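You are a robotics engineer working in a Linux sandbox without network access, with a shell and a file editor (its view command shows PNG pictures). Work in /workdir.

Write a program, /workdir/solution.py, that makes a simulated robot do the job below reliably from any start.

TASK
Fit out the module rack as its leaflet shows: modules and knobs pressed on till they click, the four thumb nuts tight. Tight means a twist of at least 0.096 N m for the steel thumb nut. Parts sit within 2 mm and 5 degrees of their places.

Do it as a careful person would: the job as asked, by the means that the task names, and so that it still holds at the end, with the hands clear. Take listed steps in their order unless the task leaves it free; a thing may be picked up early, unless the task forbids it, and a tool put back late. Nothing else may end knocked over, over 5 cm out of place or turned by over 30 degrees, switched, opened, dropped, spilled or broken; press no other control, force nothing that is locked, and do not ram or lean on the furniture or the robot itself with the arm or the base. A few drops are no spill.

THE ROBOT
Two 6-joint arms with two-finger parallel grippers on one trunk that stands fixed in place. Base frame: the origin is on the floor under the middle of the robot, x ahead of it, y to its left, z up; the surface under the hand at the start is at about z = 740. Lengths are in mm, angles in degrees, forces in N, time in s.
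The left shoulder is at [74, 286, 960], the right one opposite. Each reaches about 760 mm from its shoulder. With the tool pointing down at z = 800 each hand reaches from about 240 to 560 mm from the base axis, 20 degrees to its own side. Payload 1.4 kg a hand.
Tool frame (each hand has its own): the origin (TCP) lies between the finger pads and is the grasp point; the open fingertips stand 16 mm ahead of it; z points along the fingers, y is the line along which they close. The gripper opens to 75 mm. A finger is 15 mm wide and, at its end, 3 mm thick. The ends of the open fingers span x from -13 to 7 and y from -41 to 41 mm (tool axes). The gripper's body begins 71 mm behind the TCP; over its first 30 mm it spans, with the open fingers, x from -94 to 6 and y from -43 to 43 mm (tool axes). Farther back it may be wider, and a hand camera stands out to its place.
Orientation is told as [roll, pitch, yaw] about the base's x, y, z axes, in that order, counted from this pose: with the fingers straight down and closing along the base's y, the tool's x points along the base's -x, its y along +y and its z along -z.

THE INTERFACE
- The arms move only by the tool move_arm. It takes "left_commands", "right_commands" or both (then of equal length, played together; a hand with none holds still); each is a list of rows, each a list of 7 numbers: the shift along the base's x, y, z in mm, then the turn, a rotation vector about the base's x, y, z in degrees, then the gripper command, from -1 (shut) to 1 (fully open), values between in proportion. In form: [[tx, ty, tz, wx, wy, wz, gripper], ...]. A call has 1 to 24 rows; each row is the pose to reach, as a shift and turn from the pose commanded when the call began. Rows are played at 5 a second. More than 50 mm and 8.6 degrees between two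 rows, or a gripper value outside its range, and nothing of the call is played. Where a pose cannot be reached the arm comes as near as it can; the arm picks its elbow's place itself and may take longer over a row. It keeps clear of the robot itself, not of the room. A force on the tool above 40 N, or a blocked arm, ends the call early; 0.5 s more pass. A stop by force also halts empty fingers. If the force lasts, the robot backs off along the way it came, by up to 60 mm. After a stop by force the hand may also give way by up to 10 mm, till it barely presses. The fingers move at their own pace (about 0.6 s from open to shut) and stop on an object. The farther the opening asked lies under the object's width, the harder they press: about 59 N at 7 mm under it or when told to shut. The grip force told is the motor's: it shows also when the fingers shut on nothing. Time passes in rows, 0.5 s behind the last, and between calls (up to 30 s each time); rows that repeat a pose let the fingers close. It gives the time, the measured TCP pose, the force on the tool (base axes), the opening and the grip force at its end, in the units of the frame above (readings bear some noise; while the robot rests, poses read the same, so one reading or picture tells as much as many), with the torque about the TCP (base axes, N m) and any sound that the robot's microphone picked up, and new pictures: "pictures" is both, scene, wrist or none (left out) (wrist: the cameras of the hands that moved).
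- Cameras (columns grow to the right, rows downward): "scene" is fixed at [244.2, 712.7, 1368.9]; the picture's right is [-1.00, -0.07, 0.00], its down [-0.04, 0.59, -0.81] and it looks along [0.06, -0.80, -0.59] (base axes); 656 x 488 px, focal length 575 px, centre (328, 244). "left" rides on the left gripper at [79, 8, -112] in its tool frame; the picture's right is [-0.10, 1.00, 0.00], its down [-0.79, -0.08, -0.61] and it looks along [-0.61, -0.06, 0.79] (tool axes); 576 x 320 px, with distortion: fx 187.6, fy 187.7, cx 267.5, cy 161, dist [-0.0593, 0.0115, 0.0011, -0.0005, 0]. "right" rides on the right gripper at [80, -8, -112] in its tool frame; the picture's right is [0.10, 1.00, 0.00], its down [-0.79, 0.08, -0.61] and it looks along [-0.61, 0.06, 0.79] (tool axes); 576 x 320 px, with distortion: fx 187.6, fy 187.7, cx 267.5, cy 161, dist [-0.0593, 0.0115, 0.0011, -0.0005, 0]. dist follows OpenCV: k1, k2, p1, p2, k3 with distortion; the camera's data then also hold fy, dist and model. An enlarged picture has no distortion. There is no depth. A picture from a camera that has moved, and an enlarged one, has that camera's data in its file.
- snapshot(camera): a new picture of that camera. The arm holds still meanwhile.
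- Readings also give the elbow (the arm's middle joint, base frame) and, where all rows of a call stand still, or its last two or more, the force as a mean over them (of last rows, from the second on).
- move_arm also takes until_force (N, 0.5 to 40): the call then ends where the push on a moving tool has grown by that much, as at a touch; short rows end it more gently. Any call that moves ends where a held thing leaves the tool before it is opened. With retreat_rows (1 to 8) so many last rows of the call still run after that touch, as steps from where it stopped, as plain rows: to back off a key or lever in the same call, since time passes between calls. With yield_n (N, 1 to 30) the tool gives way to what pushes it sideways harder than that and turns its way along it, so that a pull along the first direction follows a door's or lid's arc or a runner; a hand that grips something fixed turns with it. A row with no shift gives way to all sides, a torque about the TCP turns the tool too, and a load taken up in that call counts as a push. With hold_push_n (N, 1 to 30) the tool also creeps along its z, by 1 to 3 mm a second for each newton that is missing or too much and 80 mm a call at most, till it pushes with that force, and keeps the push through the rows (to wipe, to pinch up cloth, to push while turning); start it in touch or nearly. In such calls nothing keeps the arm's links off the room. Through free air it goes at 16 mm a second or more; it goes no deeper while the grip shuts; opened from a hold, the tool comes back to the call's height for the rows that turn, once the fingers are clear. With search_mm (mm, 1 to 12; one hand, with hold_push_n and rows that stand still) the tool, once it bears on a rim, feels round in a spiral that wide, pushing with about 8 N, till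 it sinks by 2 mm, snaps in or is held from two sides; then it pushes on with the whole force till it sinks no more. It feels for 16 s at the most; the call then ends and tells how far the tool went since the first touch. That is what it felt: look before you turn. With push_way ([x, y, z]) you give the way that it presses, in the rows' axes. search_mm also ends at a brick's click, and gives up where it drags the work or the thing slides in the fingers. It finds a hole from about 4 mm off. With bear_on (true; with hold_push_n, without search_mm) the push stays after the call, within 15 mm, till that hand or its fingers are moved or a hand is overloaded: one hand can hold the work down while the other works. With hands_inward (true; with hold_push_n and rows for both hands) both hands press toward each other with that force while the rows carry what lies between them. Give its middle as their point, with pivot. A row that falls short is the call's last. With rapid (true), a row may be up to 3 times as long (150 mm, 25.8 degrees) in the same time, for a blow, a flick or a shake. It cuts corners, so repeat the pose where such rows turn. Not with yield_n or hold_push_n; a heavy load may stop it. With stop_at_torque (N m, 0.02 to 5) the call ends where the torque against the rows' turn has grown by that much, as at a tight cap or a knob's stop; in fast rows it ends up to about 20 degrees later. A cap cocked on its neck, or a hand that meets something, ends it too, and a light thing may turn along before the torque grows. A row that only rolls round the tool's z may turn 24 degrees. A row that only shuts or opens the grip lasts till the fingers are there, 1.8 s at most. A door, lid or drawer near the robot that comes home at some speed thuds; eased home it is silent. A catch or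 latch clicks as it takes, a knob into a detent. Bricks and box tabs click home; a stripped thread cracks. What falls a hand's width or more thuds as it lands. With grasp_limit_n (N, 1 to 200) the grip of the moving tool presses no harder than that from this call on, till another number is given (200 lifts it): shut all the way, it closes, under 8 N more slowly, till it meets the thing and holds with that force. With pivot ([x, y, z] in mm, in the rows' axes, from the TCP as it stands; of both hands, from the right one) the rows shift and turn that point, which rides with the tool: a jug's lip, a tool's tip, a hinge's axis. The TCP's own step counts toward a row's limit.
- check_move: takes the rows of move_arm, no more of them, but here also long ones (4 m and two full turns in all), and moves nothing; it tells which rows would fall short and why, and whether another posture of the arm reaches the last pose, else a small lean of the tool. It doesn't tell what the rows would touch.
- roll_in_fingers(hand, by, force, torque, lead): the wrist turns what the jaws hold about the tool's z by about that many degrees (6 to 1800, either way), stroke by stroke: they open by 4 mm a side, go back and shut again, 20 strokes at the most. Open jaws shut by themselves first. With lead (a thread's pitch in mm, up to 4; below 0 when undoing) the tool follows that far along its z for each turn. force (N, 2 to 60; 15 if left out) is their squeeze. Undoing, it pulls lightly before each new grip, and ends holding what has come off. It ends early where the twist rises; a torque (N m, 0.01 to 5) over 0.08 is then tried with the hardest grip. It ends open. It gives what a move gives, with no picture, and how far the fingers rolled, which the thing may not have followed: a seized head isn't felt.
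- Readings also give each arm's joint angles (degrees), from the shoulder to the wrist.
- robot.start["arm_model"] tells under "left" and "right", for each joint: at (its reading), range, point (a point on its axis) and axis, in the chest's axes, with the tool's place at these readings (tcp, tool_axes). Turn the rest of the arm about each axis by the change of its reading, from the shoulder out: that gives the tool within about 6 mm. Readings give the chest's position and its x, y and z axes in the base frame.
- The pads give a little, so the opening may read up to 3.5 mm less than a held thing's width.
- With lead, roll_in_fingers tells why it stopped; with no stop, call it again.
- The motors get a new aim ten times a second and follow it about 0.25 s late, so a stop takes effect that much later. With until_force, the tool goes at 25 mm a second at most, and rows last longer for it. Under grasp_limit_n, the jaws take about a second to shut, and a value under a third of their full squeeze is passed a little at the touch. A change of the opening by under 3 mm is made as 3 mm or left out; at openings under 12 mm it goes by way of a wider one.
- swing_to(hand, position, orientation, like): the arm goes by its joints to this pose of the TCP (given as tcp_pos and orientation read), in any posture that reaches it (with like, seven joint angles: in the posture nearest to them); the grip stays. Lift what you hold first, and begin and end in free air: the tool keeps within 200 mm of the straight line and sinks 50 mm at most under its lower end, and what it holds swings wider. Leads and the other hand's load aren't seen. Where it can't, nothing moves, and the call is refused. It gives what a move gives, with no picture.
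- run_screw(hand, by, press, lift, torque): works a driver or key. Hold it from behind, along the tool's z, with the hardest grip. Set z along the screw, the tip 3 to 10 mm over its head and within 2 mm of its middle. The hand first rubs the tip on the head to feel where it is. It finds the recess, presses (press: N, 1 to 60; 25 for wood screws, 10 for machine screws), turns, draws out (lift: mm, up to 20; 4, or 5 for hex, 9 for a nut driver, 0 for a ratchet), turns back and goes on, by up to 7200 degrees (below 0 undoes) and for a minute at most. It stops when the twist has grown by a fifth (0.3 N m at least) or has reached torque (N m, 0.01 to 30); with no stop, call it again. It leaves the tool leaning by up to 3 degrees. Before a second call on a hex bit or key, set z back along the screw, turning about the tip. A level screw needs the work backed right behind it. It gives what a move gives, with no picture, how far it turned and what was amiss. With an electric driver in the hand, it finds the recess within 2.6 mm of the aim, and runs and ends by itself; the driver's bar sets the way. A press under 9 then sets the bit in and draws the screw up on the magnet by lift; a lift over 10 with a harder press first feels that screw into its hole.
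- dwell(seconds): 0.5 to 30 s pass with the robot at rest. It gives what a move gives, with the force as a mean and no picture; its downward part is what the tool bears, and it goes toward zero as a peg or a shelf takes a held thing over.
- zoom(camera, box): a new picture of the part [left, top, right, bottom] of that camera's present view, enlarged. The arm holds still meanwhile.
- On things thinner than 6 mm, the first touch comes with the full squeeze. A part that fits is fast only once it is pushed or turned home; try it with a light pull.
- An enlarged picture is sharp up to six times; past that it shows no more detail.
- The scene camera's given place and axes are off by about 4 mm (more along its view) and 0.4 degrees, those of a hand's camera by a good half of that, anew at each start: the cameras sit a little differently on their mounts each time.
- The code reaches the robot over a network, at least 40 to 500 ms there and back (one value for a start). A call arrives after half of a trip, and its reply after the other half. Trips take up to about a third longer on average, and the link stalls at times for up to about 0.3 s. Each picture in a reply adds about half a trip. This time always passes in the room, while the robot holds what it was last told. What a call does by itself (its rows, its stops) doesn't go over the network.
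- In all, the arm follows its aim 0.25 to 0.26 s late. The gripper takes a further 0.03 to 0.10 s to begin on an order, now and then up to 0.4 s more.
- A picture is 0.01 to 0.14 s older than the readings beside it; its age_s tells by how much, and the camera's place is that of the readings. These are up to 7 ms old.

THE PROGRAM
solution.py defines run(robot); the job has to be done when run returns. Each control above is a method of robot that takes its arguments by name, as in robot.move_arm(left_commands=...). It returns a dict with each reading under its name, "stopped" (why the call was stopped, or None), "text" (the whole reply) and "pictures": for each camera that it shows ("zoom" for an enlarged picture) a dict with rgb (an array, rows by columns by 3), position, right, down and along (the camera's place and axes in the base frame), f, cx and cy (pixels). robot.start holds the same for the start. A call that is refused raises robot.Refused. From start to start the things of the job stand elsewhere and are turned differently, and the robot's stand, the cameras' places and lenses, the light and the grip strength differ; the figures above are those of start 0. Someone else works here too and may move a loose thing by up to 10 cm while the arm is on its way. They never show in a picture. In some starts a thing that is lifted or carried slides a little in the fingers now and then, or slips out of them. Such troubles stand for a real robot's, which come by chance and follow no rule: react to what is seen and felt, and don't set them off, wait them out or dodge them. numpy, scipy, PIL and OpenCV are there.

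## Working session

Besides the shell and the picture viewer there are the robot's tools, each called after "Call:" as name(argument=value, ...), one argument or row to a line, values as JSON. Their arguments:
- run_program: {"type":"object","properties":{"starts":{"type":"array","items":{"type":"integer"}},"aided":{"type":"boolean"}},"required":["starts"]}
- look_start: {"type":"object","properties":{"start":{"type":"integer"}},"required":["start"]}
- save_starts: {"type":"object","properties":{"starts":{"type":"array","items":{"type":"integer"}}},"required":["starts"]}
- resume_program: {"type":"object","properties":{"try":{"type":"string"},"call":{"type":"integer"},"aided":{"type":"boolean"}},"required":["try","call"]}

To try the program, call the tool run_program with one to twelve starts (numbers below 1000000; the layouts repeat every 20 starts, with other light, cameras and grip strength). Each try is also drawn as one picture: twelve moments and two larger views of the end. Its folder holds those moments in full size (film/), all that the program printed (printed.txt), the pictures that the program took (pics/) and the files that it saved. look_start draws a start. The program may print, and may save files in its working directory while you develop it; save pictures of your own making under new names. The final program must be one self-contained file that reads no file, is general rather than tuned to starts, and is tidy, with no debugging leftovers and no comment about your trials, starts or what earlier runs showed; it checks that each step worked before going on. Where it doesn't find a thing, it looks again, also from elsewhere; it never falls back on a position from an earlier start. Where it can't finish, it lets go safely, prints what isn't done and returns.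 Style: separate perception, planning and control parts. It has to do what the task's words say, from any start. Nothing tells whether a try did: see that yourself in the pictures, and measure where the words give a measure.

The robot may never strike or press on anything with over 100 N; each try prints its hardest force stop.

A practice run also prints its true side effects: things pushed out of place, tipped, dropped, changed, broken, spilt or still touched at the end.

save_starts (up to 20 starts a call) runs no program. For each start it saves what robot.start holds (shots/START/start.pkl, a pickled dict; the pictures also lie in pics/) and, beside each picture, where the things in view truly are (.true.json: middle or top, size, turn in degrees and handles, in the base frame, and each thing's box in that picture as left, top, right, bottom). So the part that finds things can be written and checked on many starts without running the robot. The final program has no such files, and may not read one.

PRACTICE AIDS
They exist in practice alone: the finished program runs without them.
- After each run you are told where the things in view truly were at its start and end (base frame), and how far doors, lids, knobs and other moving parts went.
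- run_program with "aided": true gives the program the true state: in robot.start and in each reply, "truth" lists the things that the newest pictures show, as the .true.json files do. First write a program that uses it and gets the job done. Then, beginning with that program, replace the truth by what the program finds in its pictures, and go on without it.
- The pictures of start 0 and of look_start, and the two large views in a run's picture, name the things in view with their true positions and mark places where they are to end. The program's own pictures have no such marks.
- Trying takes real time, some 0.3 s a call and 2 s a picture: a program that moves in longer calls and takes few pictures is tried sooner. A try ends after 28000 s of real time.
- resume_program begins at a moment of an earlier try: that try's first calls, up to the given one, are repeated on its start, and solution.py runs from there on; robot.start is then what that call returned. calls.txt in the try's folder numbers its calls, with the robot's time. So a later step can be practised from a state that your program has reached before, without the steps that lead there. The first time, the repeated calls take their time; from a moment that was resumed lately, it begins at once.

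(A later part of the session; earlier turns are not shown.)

```bash
cd /workdir && cat tmp/nopress.py && cat tmp/dev.py && cat src/p3_world.py
```

```text
_ptc = push_till_click
def push_till_click(arm, tool, point, thing):
    if MOUNT and not arm.clicked: return
    _ptc(arm, tool, point, thing)


# ---- development harness ----
import pickle, time, traceback, builtins
np.set_printoptions(precision=1, suppress=True, linewidth=200)
D6 = np.array([1, 1, 1, 57.3, 57.3, 57.3])
SPY = []; JOB = []
def log(*a):
    with open('trace.txt', 'a') as f: builtins.print('[%d]' % (len(SPY[0].log) - 1), *[('%.2f' % x if isinstance(x, (float, np.floating)) else x) for x in a], file=f)
class Abort(BaseException): pass
LIMITS = dict(setbacks=14, clock=4500)
def print(*a):
    log('PRINT', *a); builtins.print('[%d]' % (len(SPY[0].log) - 1), *a); LIMITS['setbacks'] -= 1
class Spy:
    def __init__(s, robot):
        s._r = robot; s.start = robot.start; s.Refused = robot.Refused; s.log = [('start', {}, s.strip(robot.start), None)]; SPY[:] = [s]; s.clock = 0
    def strip(s, r):
        d = {k: v for k, v in r.items() if k not in ('pictures', 'text')}
        d['pictures'] = {c: {k: v for k, v in p.items() if k != 'rgb'} for c, p in r.get('pictures', {}).items()}
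        return d
    def __getattr__(s, name):
        def call(**kw):
            if LIMITS['setbacks'] < 0 or s.clock > LIMITS['clock']: raise Abort()
            r = getattr(s._r, name)(**kw); s.log.append((name, kw, s.strip(r), {})); s.clock = r.get('clock', s.clock)
            if name != 'zoom' and name != 'snapshot' and extras(r): log('    !', extras(r))
            return r
        return call
    def save(s): pickle.dump(s.log, open('log.pkl', 'wb'))
def extras(r):
    usual = ('tcp_pos','orientation','contact_force','moment','opening','grip_force','joint angles','elbow','chest','clock','text','truth','pictures','allow a turn','mean force','stops so far','stopped in row')
    return {k: v for k, v in r.items() if v is not None and not any(u in k for u in usual)}
def status(arm):
    r = arm.reply; h = arm.hand
    return f"F{np.array(r[h+'_contact_force'])} Mz {r[h+'_moment'][2]} op {r[h+'_opening']}"
def overlay(world, p, name):
    solids = world.solids() + [p.hand]; E = Edges(p, solids, range(len(solids))).search(3)
    im = np.ascontiguousarray(np.clip(p.image[:, :, ::-1] * 1.3, 0, 255).astype(np.uint8)); miss, w, _ = E.compare([T for _, T in solids], 1.0)
    for px, ww in zip(E.pixels, w): cv2.circle(im, tuple(int(v) for v in np.round(px * 16)), 14, (0, 255, 0) if ww > .4 else (255, 0, 255), -1, cv2.LINE_AA, 4)
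    cv2.imwrite(name, im, [cv2.IMWRITE_JPEG_QUALITY, 85])
def short(t): return ''.join(w[0] for w in str(t).split()) if t.kind not in ('rack','board') else t.kind[0].upper()
def inrack(world, p): return carry(inverse(world.pose(world.rack)), p)
def tilt_of(T): return 'a%.0f' % (np.arccos(np.clip(T[2, 2], -1, 1)) / DEG)
def hpose(T): return 'yaw%.0f tilt%.0f roll%.0f' % (np.arctan2(-T[0, 1], T[1, 1]) / DEG, np.arcsin(-T[2, 0]) / DEG, np.arcsin(T[2, 1]) / DEG)
def dump(world):
    for t in world.parts:
        if t.found: log('PART', str(t).replace(' ', '_'), inrack(world, world.middle(t)), tilt_of(world.pose(t)), t.score, 'sure' * t.sure, 'fitted' * t.fitted)
def wrap(cls, name, after=None, before=None):
    old = getattr(cls, name) if cls else globals()[name]
    def new(*a, **k):
        t0 = time.process_time(); m = before(*a, **k) if before else None
        r = old(*a, **k)
        if after: after(r, m, time.process_time() - t0, *a, **k)
        return r
    setattr(cls, name, new) if cls else globals().__setitem__(name, new)
def _saw(sc, m, cpu, w, picture, hand, opening):
    held = w.held(hand)
    log('    see', hand[0], 'f%.0f' % picture.f, 'cam', twist_to(m[0], picture.T) * D6, ' '.join(short(t) + '%.2f' % v for t, v in sc.items()), *(['held', twist_to(m[1], held.local) * D6] if held else []))
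    overlay(w, picture, 'o%04d.jpg' % (len(SPY[0].log) - 1))
wrap(World, 'observe', _saw, lambda w, p, h, o: (w.camera(h), w.held(h).local if w.held(h) else None))
wrap(Verdict, '__init__', lambda r, m, cpu, v, w, things, place, pics, span, *a: v.score and log('    verdict', inrack(w, place).round(), span, 'n%d' % len(v.views), v.thing, tilt_of(v.fit.T), v.score, v.lead, *(["cpu", cpu] if cpu > 3 else [])))
wrap(None, 'find_rack', lambda r, m, cpu, w, p, near=None: log('  find_rack', near is not None, *([r.score, r.T[:3, 3]] if r else []), 'cpu', cpu))
wrap(None, 'leaning_fits', lambda r, m, cpu, w, t, *a: r and log('    leaning', r[0].score, inrack(w, carry(r[0].T, t.shape.middle)).round(), r[0].T[2, :3]))
wrap(None, 'find_held', lambda r, m, cpu, w, t, p: log('    find_held', *([r.score, twist_to(w.pose(t), r.T) * D6] if r else [])))
wrap(Scout, 'prepare', lambda r, m, cpu, s, scene: log('PREPARED', SPY[0].clock, 'cpu', cpu, s.world.site[:3, 3]))
wrap(Scout, 'search', lambda r, m, cpu, s, wanted, *a: (log('SEARCHED', len(wanted), SPY[0].clock, 'cpu', cpu), len(wanted) > 4 and dump(s.world)))
wrap(Scout, 'examine', lambda r, m, cpu, s, t: log(' examined', t, *([inrack(s.world, s.world.middle(t)), tilt_of(s.world.pose(t)), t.score] if t.found else ['REFUTED', m])), lambda s, t: inrack(s.world, s.world.middle(t)))
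def _plan(mv, m, cpu, p, *a):
    if mv is None: return log(' NOPLAN', p.thing)
    log(' PLAN', p.thing, 'final' if mv.final else 'via', 'cost %.1f/%.1f' % (mv.cost, mv.grasp.cost), mv.grasp.hand, 'w%.0f/%.0f' % (mv.grasp.width, mv.grasp.opening), hpose(mv.grasp.tool), '->', inrack(p.world, mv.target[:3, 3]).round(), tilt_of(mv.target), hpose(mv.target @ inverse(mv.grasp.held)), 'cpu %.0f' % cpu)
wrap(Planner, 'next_move', _plan); wrap(Planner, 'aside', _plan); wrap(Planner, 'as_taken', _plan)
wrap(None, 'plan_snatch', lambda g, m, cpu, w, t, *a: (g or cpu > 0.2) and log(' SNATCH', t, *a, *([g.hand, 'cost', g.cost, 'w%.0f/%.0f' % (g.width, g.opening), hpose(g.tool)] if g else [None])))
wrap(None, 'plan_strokes', lambda r, m, cpu, *a: log(' STROKES', *([r[0], len(r[1]), hpose(r[1][0]), hpose(r[1][-1])] if r else [None])))
wrap(Arm, 'go', lambda r, m, cpu, arm, T, *a, **k: log('   go', twist_to(T, arm.pose) * D6))
wrap(Arm, 'dip', lambda r, m, cpu, arm, T, rise, depth: log('   dip', twist_to(T, arm.pose) * D6, *(['gap', MOUNT[0].gap()] if MOUNT else []), status(arm)))
wrap(Arm, 'press', lambda r, m, cpu, arm, T, point, *force: log('   press', force, twist_to(T, arm.pose) * D6, *(['gap', MOUNT[0].gap()] if MOUNT else []), status(arm)))
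wrap(Arm, 'work_fingers', lambda r, m, cpu, arm, *a: log('   fingers', status(arm), 'moved', (arm.pose - m)[:3, 3]), lambda arm, *a: arm.pose)
wrap(Arm, 'follow', lambda r, m, cpu, arm, path, wait=0, free=True, **k: k.get('rapid') and not free and log('   stroke', status(arm), 'lag', twist_to(arm.errors.tool(path[-1], 0.), arm.pose) * D6))
wrap(Finisher, 'height', lambda r, m, cpu, f, arm, t, *a: log('   height', r))
wrap(Tightening, 'pull_tight', lambda r, m, cpu, t: log('   TIGHT', r))
wrap(World, 'felt', lambda r, m, cpu, w, t, b, gap: log('   felt', gap))
MOUNT = []
wrap(Mounting, 'carry_out', lambda r, m, cpu, mo: (MOUNT.clear(), log(' MOUNTED', mo.thing, mo.thing.fitted, SPY[0].clock)), lambda mo: MOUNT.__setitem__(slice(None), [mo]))
wrap(Handler, 'pick', lambda r, m, cpu, h, t, g: log(' PICKED', t, twist_to(g.held, t.local) * D6, SPY[0].clock), lambda *a: MOUNT.clear())
wrap(Handler, 'set_down', lambda r, m, cpu, h, arm, t, T: log(' SET', t, SPY[0].clock), lambda *a: MOUNT.clear())
wrap(Job, 'fit', lambda r, m, cpu, j, *item: (log('FIT', *item, r, SPY[0].clock, 'cpu', cpu), SPY[0].save()))
_run = run
def run(robot):
    spy = Spy(robot)
    try: _run(spy)
    except Abort: log('ABORT'); builtins.print('ABORT')
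    except Exception: log(traceback.format_exc()); builtins.print(traceback.format_exc())
    finally: spy.save(); log('END', spy.clock, 'cpu', time.process_time())
wrap(Handler, 'draw_rack', lambda r, m, cpu, h, *a: log(' DRAWN', twist_to(m, h.world.pose(h.world.rack)) * D6, SPY[0].clock), lambda h, *a: h.world.pose(h.world.rack))
wrap(Arm, 'drag', lambda r, m, cpu, arm, *a: log('   drag', twist_to(m, arm.pose) * D6, 'lead', (arm.aim - arm.q) / DEG, status(arm)), lambda arm, *a: arm.pose)
wrap(None, 'plan_push', lambda r, m, cpu, w, t, *a: log(' PUSHPLAN', t, *([r[0], hpose(r[1])] if r else [None])))
wrap(Finisher, 'push', lambda r, m, cpu, f, t, s: log(' PUSHED', t, t.fitted, SPY[0].clock))


# ======================================================================================================
# Perception: where the hands and the things truly are
# ======================================================================================================

POOR_MATCH = 0.3        # with fewer of its edges found, a thing is not where it is thought to be


def spread(shift, turn, about=np.zeros(3)):
    """The covariance of a twist from deviations in mm and degrees, the turn being about a given point."""
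    M = lever(-np.asarray(about, float))
    return M @ np.diag(np.r_[np.broadcast_to(shift, 3), np.broadcast_to(turn, 3) * DEG] ** 2) @ M.T


def both_axes(R):
    return np.kron(np.eye(2), R)


class Thing:
    """A rigid thing. Its pose is kept relative to its parent: another thing, a hand's name, or None for the room."""

    def __init__(self, kind, colour, shape):
        self.kind, self.colour, self.shape = kind, colour, shape
        self.parent, self.local = None, None
        self.slot = None                # its place in the covariance
        self.sure = False               # whether it has been looked at closely where it lies
        self.score = 0.0                # how well it matched when it was found
        self.doubts = 0                 # in how many pictures on end it has not matched
        self.last_place = None
        self.fitted = False             # whether it has clicked home, or has been turned tight
        self.fallen = False             # whether it has slipped out of the fingers and lies as it fell
        self.misses = []                # tool poses with which it could not be picked up or pushed home

    @property
    def found(self):
        return self.local is not None

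    @property
    def plain(self):
        """Whether it has been found beyond doubt; shadows and print may pass for a nut."""
        return self.found and (self.sure or self.kind != "nut" or self.score > 0.73)

    @property
    def loose(self):
        return self.found and self.parent is None

    @property
    def round(self):
        return self.kind in RADIUS

    def __str__(self):
        noun = {"large": "large knob", "small": "small knob", "nut": "thumb nut"}.get(self.kind, self.kind)
        return f"{self.colour} {noun}" if self.colour else noun


class ArmErrors:
    """How a hand's true pose departs from what its motors read."""

    OFFSET, STAND, FLEX, PLAY, SLACK, MOUNT = (slice(k, k + 6) for k in range(0, 36, 6))
    COUNT = 36
    PRIOR = np.r_[np.array([2, 1, 1, 3, 3, 3]) * DEG, 7, 7, 7, np.full(3, 1.5 * DEG),
                  np.array([0, 0.04, 0.06, 0.25, 0.4, 0]) * DEG, np.array([0.1, 0.05, 0.05, 0.1, 0.1, 0.1]) * DEG,
                  np.full(3, 0.6), np.full(3, 0.15 * DEG), np.full(3, 3.0), np.full(3, 0.25 * DEG)]
    STAND_CENTRE = np.array([400.0, 0.0, 850.0])
    MASSES = np.array([1.2, 1.0, 0.5, 0.4, 0.7])

    def __init__(self, hand):
        self.hand = hand
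        self.values = np.zeros(self.COUNT)
        self.values[self.FLEX] = np.array([0, 0.05, 0.1, 0.55, 0.8, 0]) * DEG
        self.values[self.PLAY] = -np.array([0.18, 0.05, 0.05, 0.05, 0.05, 0.05]) * DEG

    def weight_torques(self, q):
        points, axes, T = joint_frames(self.hand, q)
        lumps = np.vstack([(points[1:4] + points[2:5]) / 2, points[4], carry(T, [-40, 0, -90])])
        torques = np.einsum("jlc,jc->jl", np.cross(lumps - points[:, None], -EZ), axes) * self.MASSES * 9.81e-3
        return np.triu(torques, -1).sum(1)

    def bend(self, q, sense):
        return self.values[self.OFFSET] + self.values[self.FLEX] * self.weight_torques(q) + self.values[self.PLAY] * sense

    def stand(self):
        return nudged(pose(self.STAND_CENTRE), self.values[self.STAND]) @ pose(-self.STAND_CENTRE)

    def tool(self, q, sense):
        """The true pose of the tool when the motors read q and last turned in the given senses."""
        return nudged(self.stand() @ forward(self.hand, q + self.bend(q, sense)), self.values[self.SLACK])

    def rate(self, q, sense):
        """The twist of the tool for a change in each of the values."""
        J = both_axes(self.stand()[:3, :3]) @ jacobian(self.hand, q + self.bend(q, sense))
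        return np.hstack([J, lever(self.tool(q, sense)[:3, 3] - self.STAND_CENTRE), J * self.weight_torques(q),
                          J * sense, np.eye(6), np.zeros((6, 6))])

    def rough_joints(self, T):
        """The readings at which the tool has these true poses, to within a degree; for stacks of poses."""
        return joints_for(self.hand, inverse(self.stand()) @ T) - self.values[self.OFFSET]

    def joints(self, T, sense=0.0):
        """The readings at which the tool has this true pose; NaN out of reach."""
        true = joints_for(self.hand, inverse(self.stand()) @ nudged(T, -self.values[self.SLACK]))
        return true - self.bend(true - self.values[self.OFFSET], sense)


class World:
    """One Kalman filter over the errors of both arms and the poses of all things, fed by edges in pictures."""

    def __init__(self, mounts):
        self.mounts, self.rng = mounts, np.random.default_rng(0)
        self.site = None                # the pose in which the rack stands when the work begins
        self.errors = {hand: ArmErrors(hand) for hand in HANDS}
        self.arm_slot = {hand: slice(k * ArmErrors.COUNT, (k + 1) * ArmErrors.COUNT) for k, hand in enumerate(HANDS)}
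        self.joints, self.sense = {}, {hand: np.zeros(6) for hand in HANDS}
        self.rack, self.board = Thing("rack", None, rack_shape()), Thing("board", None, board_shape())
        self.modules = {colour: Thing("module", colour, module_shape(colour)) for colour in COLOURS}
        self.knobs = [Thing(size, colour, knob_shape(size, colour)) for size in SHAFT_X for colour in COLOURS]
        self.nuts = [Thing("nut", None, nut_shape()) for _ in COLOURS]
        self.parts = [*self.modules.values(), *self.nuts, *self.knobs]
        self.things = [self.rack, self.board, *self.parts]
        for k, thing in enumerate(self.things):
            thing.slot = slice(2 * ArmErrors.COUNT + 6 * k, 2 * ArmErrors.COUNT + 6 * k + 6)
        self.P = np.diag(np.r_[ArmErrors.PRIOR, ArmErrors.PRIOR, np.zeros(6 * len(self.things))] ** 2)

    def pose(self, item):
        """The true pose of a thing or of a hand's tool."""
        if item is None:
            return np.eye(4)
        if item in HANDS:
            return self.errors[item].tool(self.joints[item], self.sense[item])
        return self.pose(item.parent) @ item.local

    def middle(self, thing):
        return carry(self.pose(thing), thing.shape.middle)

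    def held(self, hand):
        return next((thing for thing in self.parts if thing.parent == hand), None)

    def camera(self, hand):
        return self.pose(hand) @ self.mount(hand)

    def mount(self, hand):
        return nudged(self.mounts[hand], self.errors[hand].values[ArmErrors.MOUNT])

    def solids(self, but=()):
        return [(thing.shape, self.pose(thing)) for thing in self.things if thing.found and thing not in but]

    def rate(self, item):
        """The twist of a thing or a tool, in the room's axes, for a change in each of the filter's values."""
        rate = np.zeros((6, len(self.P)))
        if item in HANDS:
            rate[:, self.arm_slot[item]] = self.errors[item].rate(self.joints[item], self.sense[item])
        elif item is not None:
            R = self.pose(item.parent)[:3, :3]
            rate = lever(R @ item.local[:3, 3]) @ self.rate(item.parent)
            rate[:, item.slot] = both_axes(R)
        return rate

    def relative_rate(self, thing, base):
        return self.rate(thing) - lever((self.pose(thing) - self.pose(base))[:3, 3]) @ self.rate(base)

    def camera_rate(self, hand):
        R = self.pose(hand)[:3, :3]
        rate = lever(R @ self.mount(hand)[:3, 3]) @ self.rate(hand)
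        rate[:, self.arm_slot[hand]][:, ArmErrors.MOUNT] = both_axes(R)
        return rate

    def put(self, thing, local, covariance, parent=None):
        """Starts the estimate of a thing afresh."""
        thing.parent, thing.local, thing.doubts = parent, local, 0
        self.P[thing.slot, :] = self.P[:, thing.slot] = 0
        self.P[thing.slot, thing.slot] = covariance

    def hand_over(self, thing, parent):
        """Keeps a thing's pose relative to another parent from now on."""
        T, base = self.pose(thing), self.pose(parent)
        change = np.eye(len(self.P))
        change[thing.slot] = both_axes(base[:3, :3].T) @ self.relative_rate(thing, parent)
        self.P = change @ self.P @ change.T
        thing.parent, thing.local = parent, inverse(base) @ T

    def forget(self, thing):
        thing.last_place = self.middle(thing) if thing.plain else thing.last_place
        self.put(thing, None, 0.0)
        thing.sure, thing.fitted, thing.score = False, False, 0.0

    def loosen(self, thing, shift, turn):
        """Allows for a move of a thing, of so many mm and degrees along and about the room's axes."""
        T, axes = self.pose(thing), both_axes(self.pose(thing.parent)[:3, :3])
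        self.P[thing.slot, thing.slot] += axes.T @ spread(shift, turn, T[:3, :3] @ thing.shape.middle) @ axes

    def doubt_arm(self, hand):
        self.P[self.arm_slot[hand], self.arm_slot[hand]] += np.diag((ArmErrors.PRIOR / 3) ** 2)

    def felt(self, thing, base, gap):
        """Takes in that a thing touched another when it was thought to be gap above it."""
        row = self.relative_rate(thing, base)[2]
        gain = self.P @ row / (row @ self.P @ row + 0.35 ** 2)
        self.apply(-gain * gap)
        self.P -= np.outer(gain, row @ self.P)

    def anchor(self, thing):
        """Takes a thing's pose as exact, so that the frame of all estimates stops drifting."""
        shared = self.P[:, thing.slot]
        self.P = self.P - shared @ np.linalg.solve(shared[thing.slot], shared.T)

    def floor(self, point):
        """The height of the board or the table under a point."""
        over = np.abs(carry(inverse(self.pose(self.board)), point)[..., :2]) < BOARD_HALF
        return np.where(over.all(-1), BOARD_Z, TABLE_Z)

    def arm_moved(self, hand, q):
        """Notes a new reading. What the error model misses at one posture is forgotten on the way to the next."""
        step = q - self.joints.get(hand, q)
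        self.joints[hand] = q
        play = np.maximum(-self.errors[hand].values[ArmErrors.PLAY], 0.05 * DEG)
        self.sense[hand] = np.clip(self.sense[hand] + step / play, -1, 1)
        kept = np.exp(-np.linalg.norm(step) / (40 * DEG))
        rows = np.arange(len(self.P))[self.arm_slot[hand]][ArmErrors.SLACK]
        self.errors[hand].values[ArmErrors.SLACK] *= kept
        self.P[rows, :] *= kept
        self.P[:, rows] *= kept
        self.P[rows, rows] += (1 - kept ** 2) * ArmErrors.PRIOR[ArmErrors.SLACK] ** 2

    def apply(self, step):
        for hand in HANDS:
            self.errors[hand].values = self.errors[hand].values + step[self.arm_slot[hand]]
        for thing in self.things:
            if thing.found:
                thing.local = nudged(thing.local, step[thing.slot])

    def state(self):
        return [errors.values for errors in self.errors.values()], [thing.local for thing in self.things]

    def restore(self, state):
        for errors, values in zip(self.errors.values(), state[0]):
            errors.values = values
        for thing, local in zip(self.things, state[1]):
            thing.local = local

    def seen_at(self, hand, thing, seen, covariance):
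        """Takes in that a thing was seen at this pose in the axes of a hand's camera."""
        total = np.zeros(len(self.P))
        for _ in range(4):
            T, camera = self.pose(thing), self.camera(hand)
            G = self.rate(thing) - lever(T[:3, 3] - camera[:3, 3]) @ self.camera_rate(hand)
            gain = self.P @ G.T @ np.linalg.inv(G @ self.P @ G.T + covariance)
            step = gain @ (twist_to(T, camera @ seen) + G @ total) - total
            self.apply(step)
            total += step
        self.P -= gain @ G @ self.P

    def observe(self, picture, hand, opening):
        """Refines all estimates by a picture of a hand's camera. Returns how well each thing in view matched."""
        things, before = [thing for thing in self.things if thing.found], self.state()
        gripper = hand_shape(opening)
        P, scores = self.fit_edges(picture, hand, gripper, things, things)
        sound = [thing for thing in things if scores.get(thing, 1) > POOR_MATCH]
        if len(sound) < len(things):
            self.restore(before)
            P = self.fit_edges(picture, hand, gripper, things, sound)[0]
        self.P = (P + P.T) / 2
        picture.T, picture.hand = self.camera(hand), (gripper, self.pose(hand))
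        return scores

    def fit_edges(self, picture, hand, gripper, things, trusted):
        items, shapes = things + [hand], [thing.shape for thing in things] + [gripper]
        wanted = [k for k, item in enumerate(items) if item in trusted or item == hand]
        total, identity = np.zeros(len(self.P)), np.eye(len(self.P))

        def poses():
            picture.T = self.camera(hand)
            return [self.pose(item) for item in items]

        for first in (True, False):
            now, camera_rate = poses(), self.camera_rate(hand)
            edges = Edges(picture, list(zip(shapes, now)), wanted)
            G = np.array([self.rate(item) - lever(T[:3, 3] - picture.eye) @ camera_rate for item, T in zip(items, now)])
            for k in np.flatnonzero([shape.radius < 30 for shape in shapes]):
                ray = unit(now[k][:3, 3] - picture.eye)         # the size of a small thing tells too little of its range
                G[k, :3] -= np.outer(ray, ray @ G[k, :3])
            rows = np.einsum("ni,nij->nj", edges.compare(now, 1.0)[2], G[edges.owner])
            doubt = np.sqrt(np.maximum(((rows @ self.P) * rows).sum(1), 0))
            reach = np.clip(3 * doubt + 3, 3, 16 if first else 4)
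            edges.search(reach)
            noise = edges.noise()
            for share in np.linspace(1, 0, 7 if first else 3):
                sigma = 0.9 * (reach / 2) ** share
                miss, weight, _ = edges.compare(poses(), sigma)
                weight = weight / (noise * sigma / 0.9) ** 2
                gain = np.linalg.solve(identity + self.P @ (rows.T @ (rows * weight[:, None])), identity)
                step = gain @ (self.P @ (rows.T @ (weight * miss)) - total)
                self.apply(step)
                total += step
        weight = edges.compare(poses(), 1.0)[1]
        matched, due = (np.bincount(edges.owner, w, len(items)) for w in (weight * edges.trust, edges.trust))
        return gain @ self.P, {thing: matched[k] / due[k] for k, thing in enumerate(things) if due[k] >= 8}
```

```bash
cd /workdir && cat runs/037_start*/trace.txt runs/041_start*/trace.txt | grep "    !" | sed 's/^\[[0-9]*\] *//' | sed 's/[0-9.]\+/N/g' | cut -c1-200 | sort | uniq -c | sort -rn | head -20; cat tmp/ed1.py
```

```text
    175 ! {'heard': 'snap'}
     86 ! {'stopped': 'stopped in row N (left hand): the torque grew by the amount asked; the commanded pose is now the measured one'}
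     75 ! {'stopped': 'stopped in row N (right hand): the torque grew by the amount asked; the commanded pose is now the measured one'}
      1 ! {'stopped': 'stopped in row N (right hand): the held thing left the tool; the commanded pose is now the measured one'}
      1 ! {'stopped': 'stopped in row N (right hand): the held thing left the tool; the commanded pose is now the measured one', 'heard': 'thud'}
      1 ! {'stopped': 'stopped in row N (left hand): the held thing left the tool; the commanded pose is now the measured one'}
      1 ! {'stopped': 'stopped in row N (left hand): the arm was blocked; the commanded pose is now the measured one'}
      1 ! {'right hand out of reach, approached as far as the arm can': "row N (row N: the arm can't take that pose from this posture; short by N mm and N degrees)"}
import re
def sub(f,a,b,n=1):
    p='/workdir/src/'+f; s=open(p).read(); assert s.count(a)>=1,(f,a); assert n==0 or s.count(a)==n,(f,a,s.count(a)); open(p,'w').write(s.replace(a,b))
```

```bash
cd /workdir && cat src/p8_scout.py
```

```text
# ======================================================================================================
# Control: looking for things
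# ======================================================================================================

class Scout:
    """Leads the hands' cameras to where they find the things, and keeps the estimates fresh."""

    OVERLOOKS = [(370, 90, -15, 12), (400, 170, -40, 15), (330, 20, -35, 18), (420, 120, 15, 15)]     # x, y, yaw, tilt
    HINT, LIKELY, CERTAIN = 0.27, 0.42, 0.55        # shares of a thing's edges that have to be found

    def __init__(self, world, arms):
        self.world, self.arms, self.hand = world, arms, HANDS[0]
        self.album = []                 # survey pictures, taken since anything was last moved
        self.refuted = []               # places that looked like a part from afar, but not from close by

    def use(self, hand):
        """Clears the bench of the other arm."""
        for other, arm in self.arms.items():
            if other != hand:
                arm.park()
        self.hand = hand
        return self.arms[hand]

    def observe(self, arm, picture):
        scores = self.world.observe(picture, arm.hand, arm.opening)
        for thing in scores:
            score = max(score for part, score in scores.items() if part is thing or (part.parent is thing and part.fitted))
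            if picture.f > 1.2 * np.linalg.norm(self.world.middle(thing) - picture.eye):
                thing.doubts = thing.doubts + 1 if score < 0.7 * POOR_MATCH else 0
        return scores

    def look(self, arm, point, times):
        """Takes in an enlarged picture round a point; returns it, and how well the things in it matched."""
        local = carry(inverse(self.world.camera(arm.hand)), point)
        picture = arm.zoom(local[:2] / local[2], times)
        return picture, self.observe(arm, picture)

    def viewpoints(self, hand, centre, low, high, count=2500):
        terrain = terrain_of(self.world)
        return Viewpoints(self.world, terrain, hand, centre + low, centre + high + (terrain.unknown_base - BOARD_Z) * EZ, count)

    def best_viewpoint(self, centre, low, high, rate):
        """Of the poses with a camera in a box, the one that is rated best: its hand and pose."""
        options = [(0.0, None, None)]
        for hand in HANDS:
            views = self.viewpoints(hand, centre, low, high)
            if len(views.poses):
                rating = rate(views) * views.nearness * (1.0 if hand == self.hand else 0.65)
                options.append((rating.max(), hand, views.poses[rating.argmax()]))
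        return max(options, key=lambda option: option[0])[1:]

    def go_to_look(self, hand, T):
        arm = self.use(hand)
        arm.rise()
        arm.open_to(LOOKING_WIDTH)
        with contextlib.suppress(Setback):      # a look from where the arm got to will do
            arm.travel(T)
        return arm

    # ---- Tying the arms to the room

    def prepare(self, scene):
        world, fits = self.world, []
        for picture in self.overviews(scene):
            fits += filter(None, [find_rack(world, picture)])
            if fits and fits[-1].score > self.CERTAIN:
                break
        fit = max(fits, key=lambda fit: fit.score, default=None)
        if fit is None or fit.score < self.LIKELY:
            raise Setback("the rack is not to be seen")
        world.site = pose((*fit.T[:2, 3], BOARD_Z), rots(2, np.arctan2(fit.T[1, 0], fit.T[0, 0])))
        world.put(world.rack, world.site, spread((40, 40, 0.1), (0.05, 0.05, 8)))
        for hand in HANDS:
            self.calibrate(hand, 4)
            world.site = world.pose(world.rack)
        world.anchor(world.board)

    def overviews(self, scene):
        """Pictures in which to look for the rack: that of the fixed camera first, then wide ones from the hands."""
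        picture = Picture(scene, white_of(scene["rgb"]))
        picture.hand = STAND, np.eye(4)
        yield picture
        for hand, (x, y, yaw, tilt) in itertools.product(HANDS, self.OVERLOOKS):
            side = SIDE[hand]
            yield self.go_to_look(hand, pose((x, y * side, 1010), tool_axes(yaw * side * DEG, tilt * DEG))).snapshot()

    def calibrate(self, hand, count):
        """Looks at the rack from so many postures, which ties this arm's readings to the room."""
        sighted = 0
        for _ in range(count + 5):
            sighted += self.sight_rack(self.go_to_look(hand, self.telling_view(hand)))
            if sighted == count:
                return
        raise Setback(f"the {hand} hand does not see the rack")

    def telling_view(self, hand):
        """Of some poses from which the whole rack is seen, the one in which the arm's errors are least known."""
        world, rack = self.world, self.world.pose(self.world.rack)
        views = self.viewpoints(hand, rack[:3, 3], [-280, -300, 230], [120, 300, 350], 4000)
        corners = carry(rack, [(x, y, STUD_TOP) for x in (-70, 70) for y in (-98, 98)])
        usable = np.argsort(-np.minimum(views.worth(corners, WIDE_WINDOW).min(1), 0.25), kind="stable")[:25]
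        rates = np.zeros((len(usable), 6, len(world.P)))
        for rate, q, T in zip(rates, views.joints[usable], views.poses[usable]):
            rate[:, world.arm_slot[hand]] = lever(rack[:3, 3] - T[:3, 3]) @ world.errors[hand].rate(q, 0.0)
        rates = (rates - world.rate(world.rack)) * np.repeat([1, 150], 3)[:, None]
        return views.poses[usable[((rates @ world.P) * rates).sum((1, 2)).argmax()]]

    def sight_rack(self, arm):
        """Finds the rack afresh in a wide picture; tells whether it was there."""
        world, wide = self.world, arm.snapshot()
        for near in (world.pose(world.rack), None):
            fit = find_rack(world, wide, near)
            if fit and fit.score > self.CERTAIN:
                break
        else:
            return False
        if np.linalg.norm((fit.T - world.pose(world.rack))[:2, 3]) > 90:
            world.loosen(world.rack, (150, 150, 0), (0, 0, 15))
        world.seen_at(arm.hand, world.rack, inverse(wide.T) @ fit.T, 4 * fit.covariance + spread(1, 0.3))
        self.observe(arm, wide)
        if not world.board.found:
            guess = world.pose(world.rack) @ pose((-60, 0, 0))
            level = best_guesses(world.board.shape, [guess], world.solids(), [wide], 40, 1)[0]
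            world.put(world.board, level, spread((5, 5, 0.1), (0.05, 0.05, 1)))
        self.look(arm, world.middle(world.rack), 2)
        return True

    def regain_bearings(self):
        """Allows for a rack that has moved and for arms that are not where they are thought to be."""
        self.world.loosen(self.world.rack, (30, 30, 0), (0, 0, 8))
        for hand in HANDS:
            self.world.doubt_arm(hand)
            self.calibrate(hand, 3)

    # ---- Searching

    def take_stock(self):
        """Finds all the parts, so that no hand runs into one; what is not plain from afar is looked at closely."""
        parts = self.world.parts
        for views in [(8, 12)] + [(0, 4)] * 6:
            self.search(parts, len(parts), views)
            for thing in parts:
                if thing.found and not thing.sure and thing.score < (0.8 if thing.kind == "nut" else 0.65):
                    self.examine(thing)
            if all(thing.found for thing in parts):
                return

    def search(self, wanted, count, views):
        """Surveys the bench, least seen places first, till so many of the wanted things are found."""
        world, unread, tried = self.world, list(self.album), []
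        for taken in itertools.count():
            for picture in self.album[-1:]:
                self.spot_modules(picture)
            done = taken == views[1]
            while unread and (done or all(module.found for module in world.modules.values())):
                self.spot_small_parts(unread.pop(), tried)
            if done or (taken >= views[0] and sum(thing.plain for thing in wanted) >= count):
                return
            picture = self.survey([thing for thing in wanted if not thing.plain])
            self.album.append(picture)
            unread.append(picture)

    def survey(self, missing):
        """Takes the picture that best shows the places where the missing things may still be."""
        world, terrain = self.world, terrain_of(self.world)
        x, y = (np.arange(low + 12, high - 5, 20) for low, high in SEARCH_AREA.T)
        places = carry(world.site, [(a, b, 0) for a in x for b in y])
        places[:, 2] = world.floor(places) + 8
        places = places[terrain.at(places) < places[:, 2] + 12]
        odds = 1.0 + 5 * behind_rack(world, places)
        for thing in missing:
            if thing.last_place is not None:
                odds += 30 * np.exp(-(np.linalg.norm((places - thing.last_place)[:, :2], axis=1) / 110) ** 4)
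        for picture in self.album:
            odds *= 1 - 0.97 * np.minimum(1.3 * terrain.shown(picture, places), 1)
        hand, T = self.best_viewpoint(world.site[:3, 3], [-280, -380, 190], [160, 380, 330],
                                      lambda views: views.worth(places, SURVEY_WINDOW) @ odds)
        if hand is None:
            raise Setback("no hand gets to a place from which to search")
        arm = self.go_to_look(hand, T)
        picture = arm.zoom(SURVEY_WINDOW.mean(0), 2)
        self.observe(arm, picture)
        return picture

    def spot_modules(self, picture):
        """A patch of a module's colour that does not show enough of it gets a look of its own."""
        world = self.world
        for module in world.modules.values():
            place = None if module.found else module_spot(world, picture, module.colour)
            if place is None or self.is_refuted(place, 20) or self.accept(Verdict(world, [module], place, [picture], 35), self.LIKELY):
                continue
            closer = self.view_of(place, 70, 2, [])
            again = module_spot(world, closer, module.colour) if closer else None
            if again is None or not self.accept(Verdict(world, [module], again, [closer], 40, []), self.LIKELY):
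                self.refuted.append(place)

    def spot_small_parts(self, picture, tried):
        world = self.world
        for _, place, colours in sorted(small_spots(world, picture), key=lambda spot: -spot[0] - 5 * bool(spot[2]))[:14]:
            things = [knob for knob in world.knobs if knob.colour in colours]
            things = things or [min(world.nuts, key=lambda nut: nut.score + nut.sure)]
            things = [thing for thing in things if not thing.sure]
            if things and not self.is_refuted(place, 10) and sum(np.linalg.norm(place - spot) < 9 for spot in tried) < 3:
                tried.append(place)
                verdict = Verdict(world, things, place, self.album, 8)
                if verdict.score and verdict.merit > verdict.thing.score:
                    self.accept(verdict, self.HINT if colours else self.LIKELY)

    def is_refuted(self, place, within):
        return any(np.linalg.norm((place - spot)[:2]) < within for spot in self.refuted)

    def accept(self, verdict, least):
        """Takes a thing to lie as the verdict says, if it matches well enough and nothing else lies there."""
        world = self.world
        if verdict.score <= least:
            return False
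        thing, middle = verdict.thing, carry(verdict.fit.T, verdict.thing.shape.middle)
        rivals = [other for other in world.parts
                  if other.loose and other is not thing and np.linalg.norm(world.middle(other) - middle) < 12]
        if any(other.sure or other.score > verdict.merit - 0.05 for other in rivals):
            return False
        for other in rivals:
            world.forget(other)
        world.put(thing, verdict.fit.T, verdict.fit.covariance + spread((1.2, 1.2, 0), (0, 0, 0.5)))
        thing.score = verdict.merit
        return True

    def view_of(self, place, radius, times, earlier):
        """A close picture of a place, from another side than the earlier ones; None if no camera gets there."""
        def rate(views):
            rays = unit(views.eyes - place)
            rating = views.worth(place + level_shifts(radius, radius), CLOSE_WINDOW).mean(1) ** 2
            rating *= 1 - 0.9 * np.maximum(rays[:, 2] - 0.7, 0)
            for picture in earlier:
                rating *= np.minimum(np.linalg.norm(rays - unit(picture.eye - place), axis=1), 1.0)
            return rating / np.linalg.norm(views.eyes - place, axis=1)

        hand, T = self.best_viewpoint(place, [-230, -230, 150], [200, 230, 270], rate)
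        return self.look(self.go_to_look(hand, T), place, times)[0] if hand else None

    def examine(self, thing):
        """Looks closely at where a thing is thought to lie, from more sides till it is clear what lies there and how."""
        world, place, pictures = self.world, self.world.middle(thing), []
        rivals = [other for other in world.knobs if other.colour == thing.colour and not other.sure and thing.round]
        was_there, hints = thing.plain, [world.pose(thing)]
        world.forget(thing)
        for count in range(1, 5):
            picture = self.view_of(place, 6, 4, pictures) if thing.round else self.view_of(place, 45, 2, pictures)
            if picture is None:
                break
            pictures.append(picture)
            verdict = Verdict(world, rivals or [thing], place, pictures, 12 if thing.round else 25, hints)
            clear = verdict.lead > (0.1, 0.07, 0.055, 0.03 * thing.round)[count - 1]
            if clear and self.accept(verdict, self.CERTAIN - (0.015 if thing.kind == "nut" else 0.04) * (count - 1)):
                verdict.thing.sure = True
                return
            if verdict.score < 0.15 + 0.07 * count and count > was_there:
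                break
            hints += [verdict.fit.T] if verdict.score else []
        self.refuted.append(place)
        if was_there:
            self.album = [picture for picture in self.album if not picture.holds(picture.project(place)[0])]

    def locate(self, things):
        """One of these things, once it is known where and how it lies, and where the modules are."""
        world, modules = self.world, list(self.world.modules.values())
        for _ in range(6):
            for thing in world.parts:
                if thing.loose and thing.doubts > 1:
                    self.examine(thing)
            if not all(module.found for module in modules):
                self.search(modules, len(modules), (0, 6))
            if not any(thing.plain for thing in things):
                self.search(things, 1, (0, 3 if len(self.album) > 9 else 10))
            found = [thing for thing in things if thing.found]
            if not found:
                break
            thing = max(found, key=lambda thing: (not thing.loose, thing.sure, thing.plain, world.middle(thing)[1]))
            if thing.sure:
                return thing
            self.examine(thing)
        self.album, self.refuted = [], []
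        raise Setback(f"the {things[0]} is not to be seen")

    # ---- Keeping track

    def note_fall(self, thing):
        """A thing has slipped out; it has to be searched for, and a module may have knocked its neighbours."""
        world = self.world
        world.forget(thing)
        self.album, self.refuted, thing.fallen = [], [], True
        for other in world.parts if thing.kind == "module" else ():
            if other.loose and np.linalg.norm((world.middle(other) - thing.last_place)[:2]) < 200:
                world.loosen(other, (2, 2, 0), (0, 0, 2))
                other.sure, other.doubts = False, 0 if other.round else 2

    def confirm(self, arm, thing, times):
        """Refines the place of a loose thing from over it, and makes sure that it and the modules have not moved."""
        world = self.world
        world.loosen(thing, (0.7, 0.7, 0), (0, 0, 0.7))
        picture, scores = self.look(arm, world.middle(thing), times)
        if scores.get(thing, 1.0) < POOR_MATCH and not terrain_of(world, [thing]).hides(picture.eye[None], world.middle(thing))[0]:
            thing.sure = False
            raise Setback(f"the {thing} is not as it was last seen")
        if any(module.loose and module.doubts > 1 for module in world.modules.values()):
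            raise Setback("a module is not where it was last seen")

    def track(self, arm, thing, point, times):
        """Refines the pose of a held thing, which may have slid, and of what is to be seen round a point."""
        world = self.world
        world.loosen(thing, (0.1, 0.1, 0.7), 0.4)
        picture, scores = self.look(arm, point, times)
        if scores.get(thing, 0.0) < self.CERTAIN:
            fit = find_held(world, thing, picture)
            if fit and fit.score > max(scores.get(thing, 0.0) + 0.08, self.LIKELY):
                world.put(thing, inverse(arm.pose) @ fit.T, spread(0.3, 0.7), arm.hand)
                world.loosen(thing, (0.3, 0.3, 2), 1)
                scores = self.observe(arm, picture)
        return scores
```

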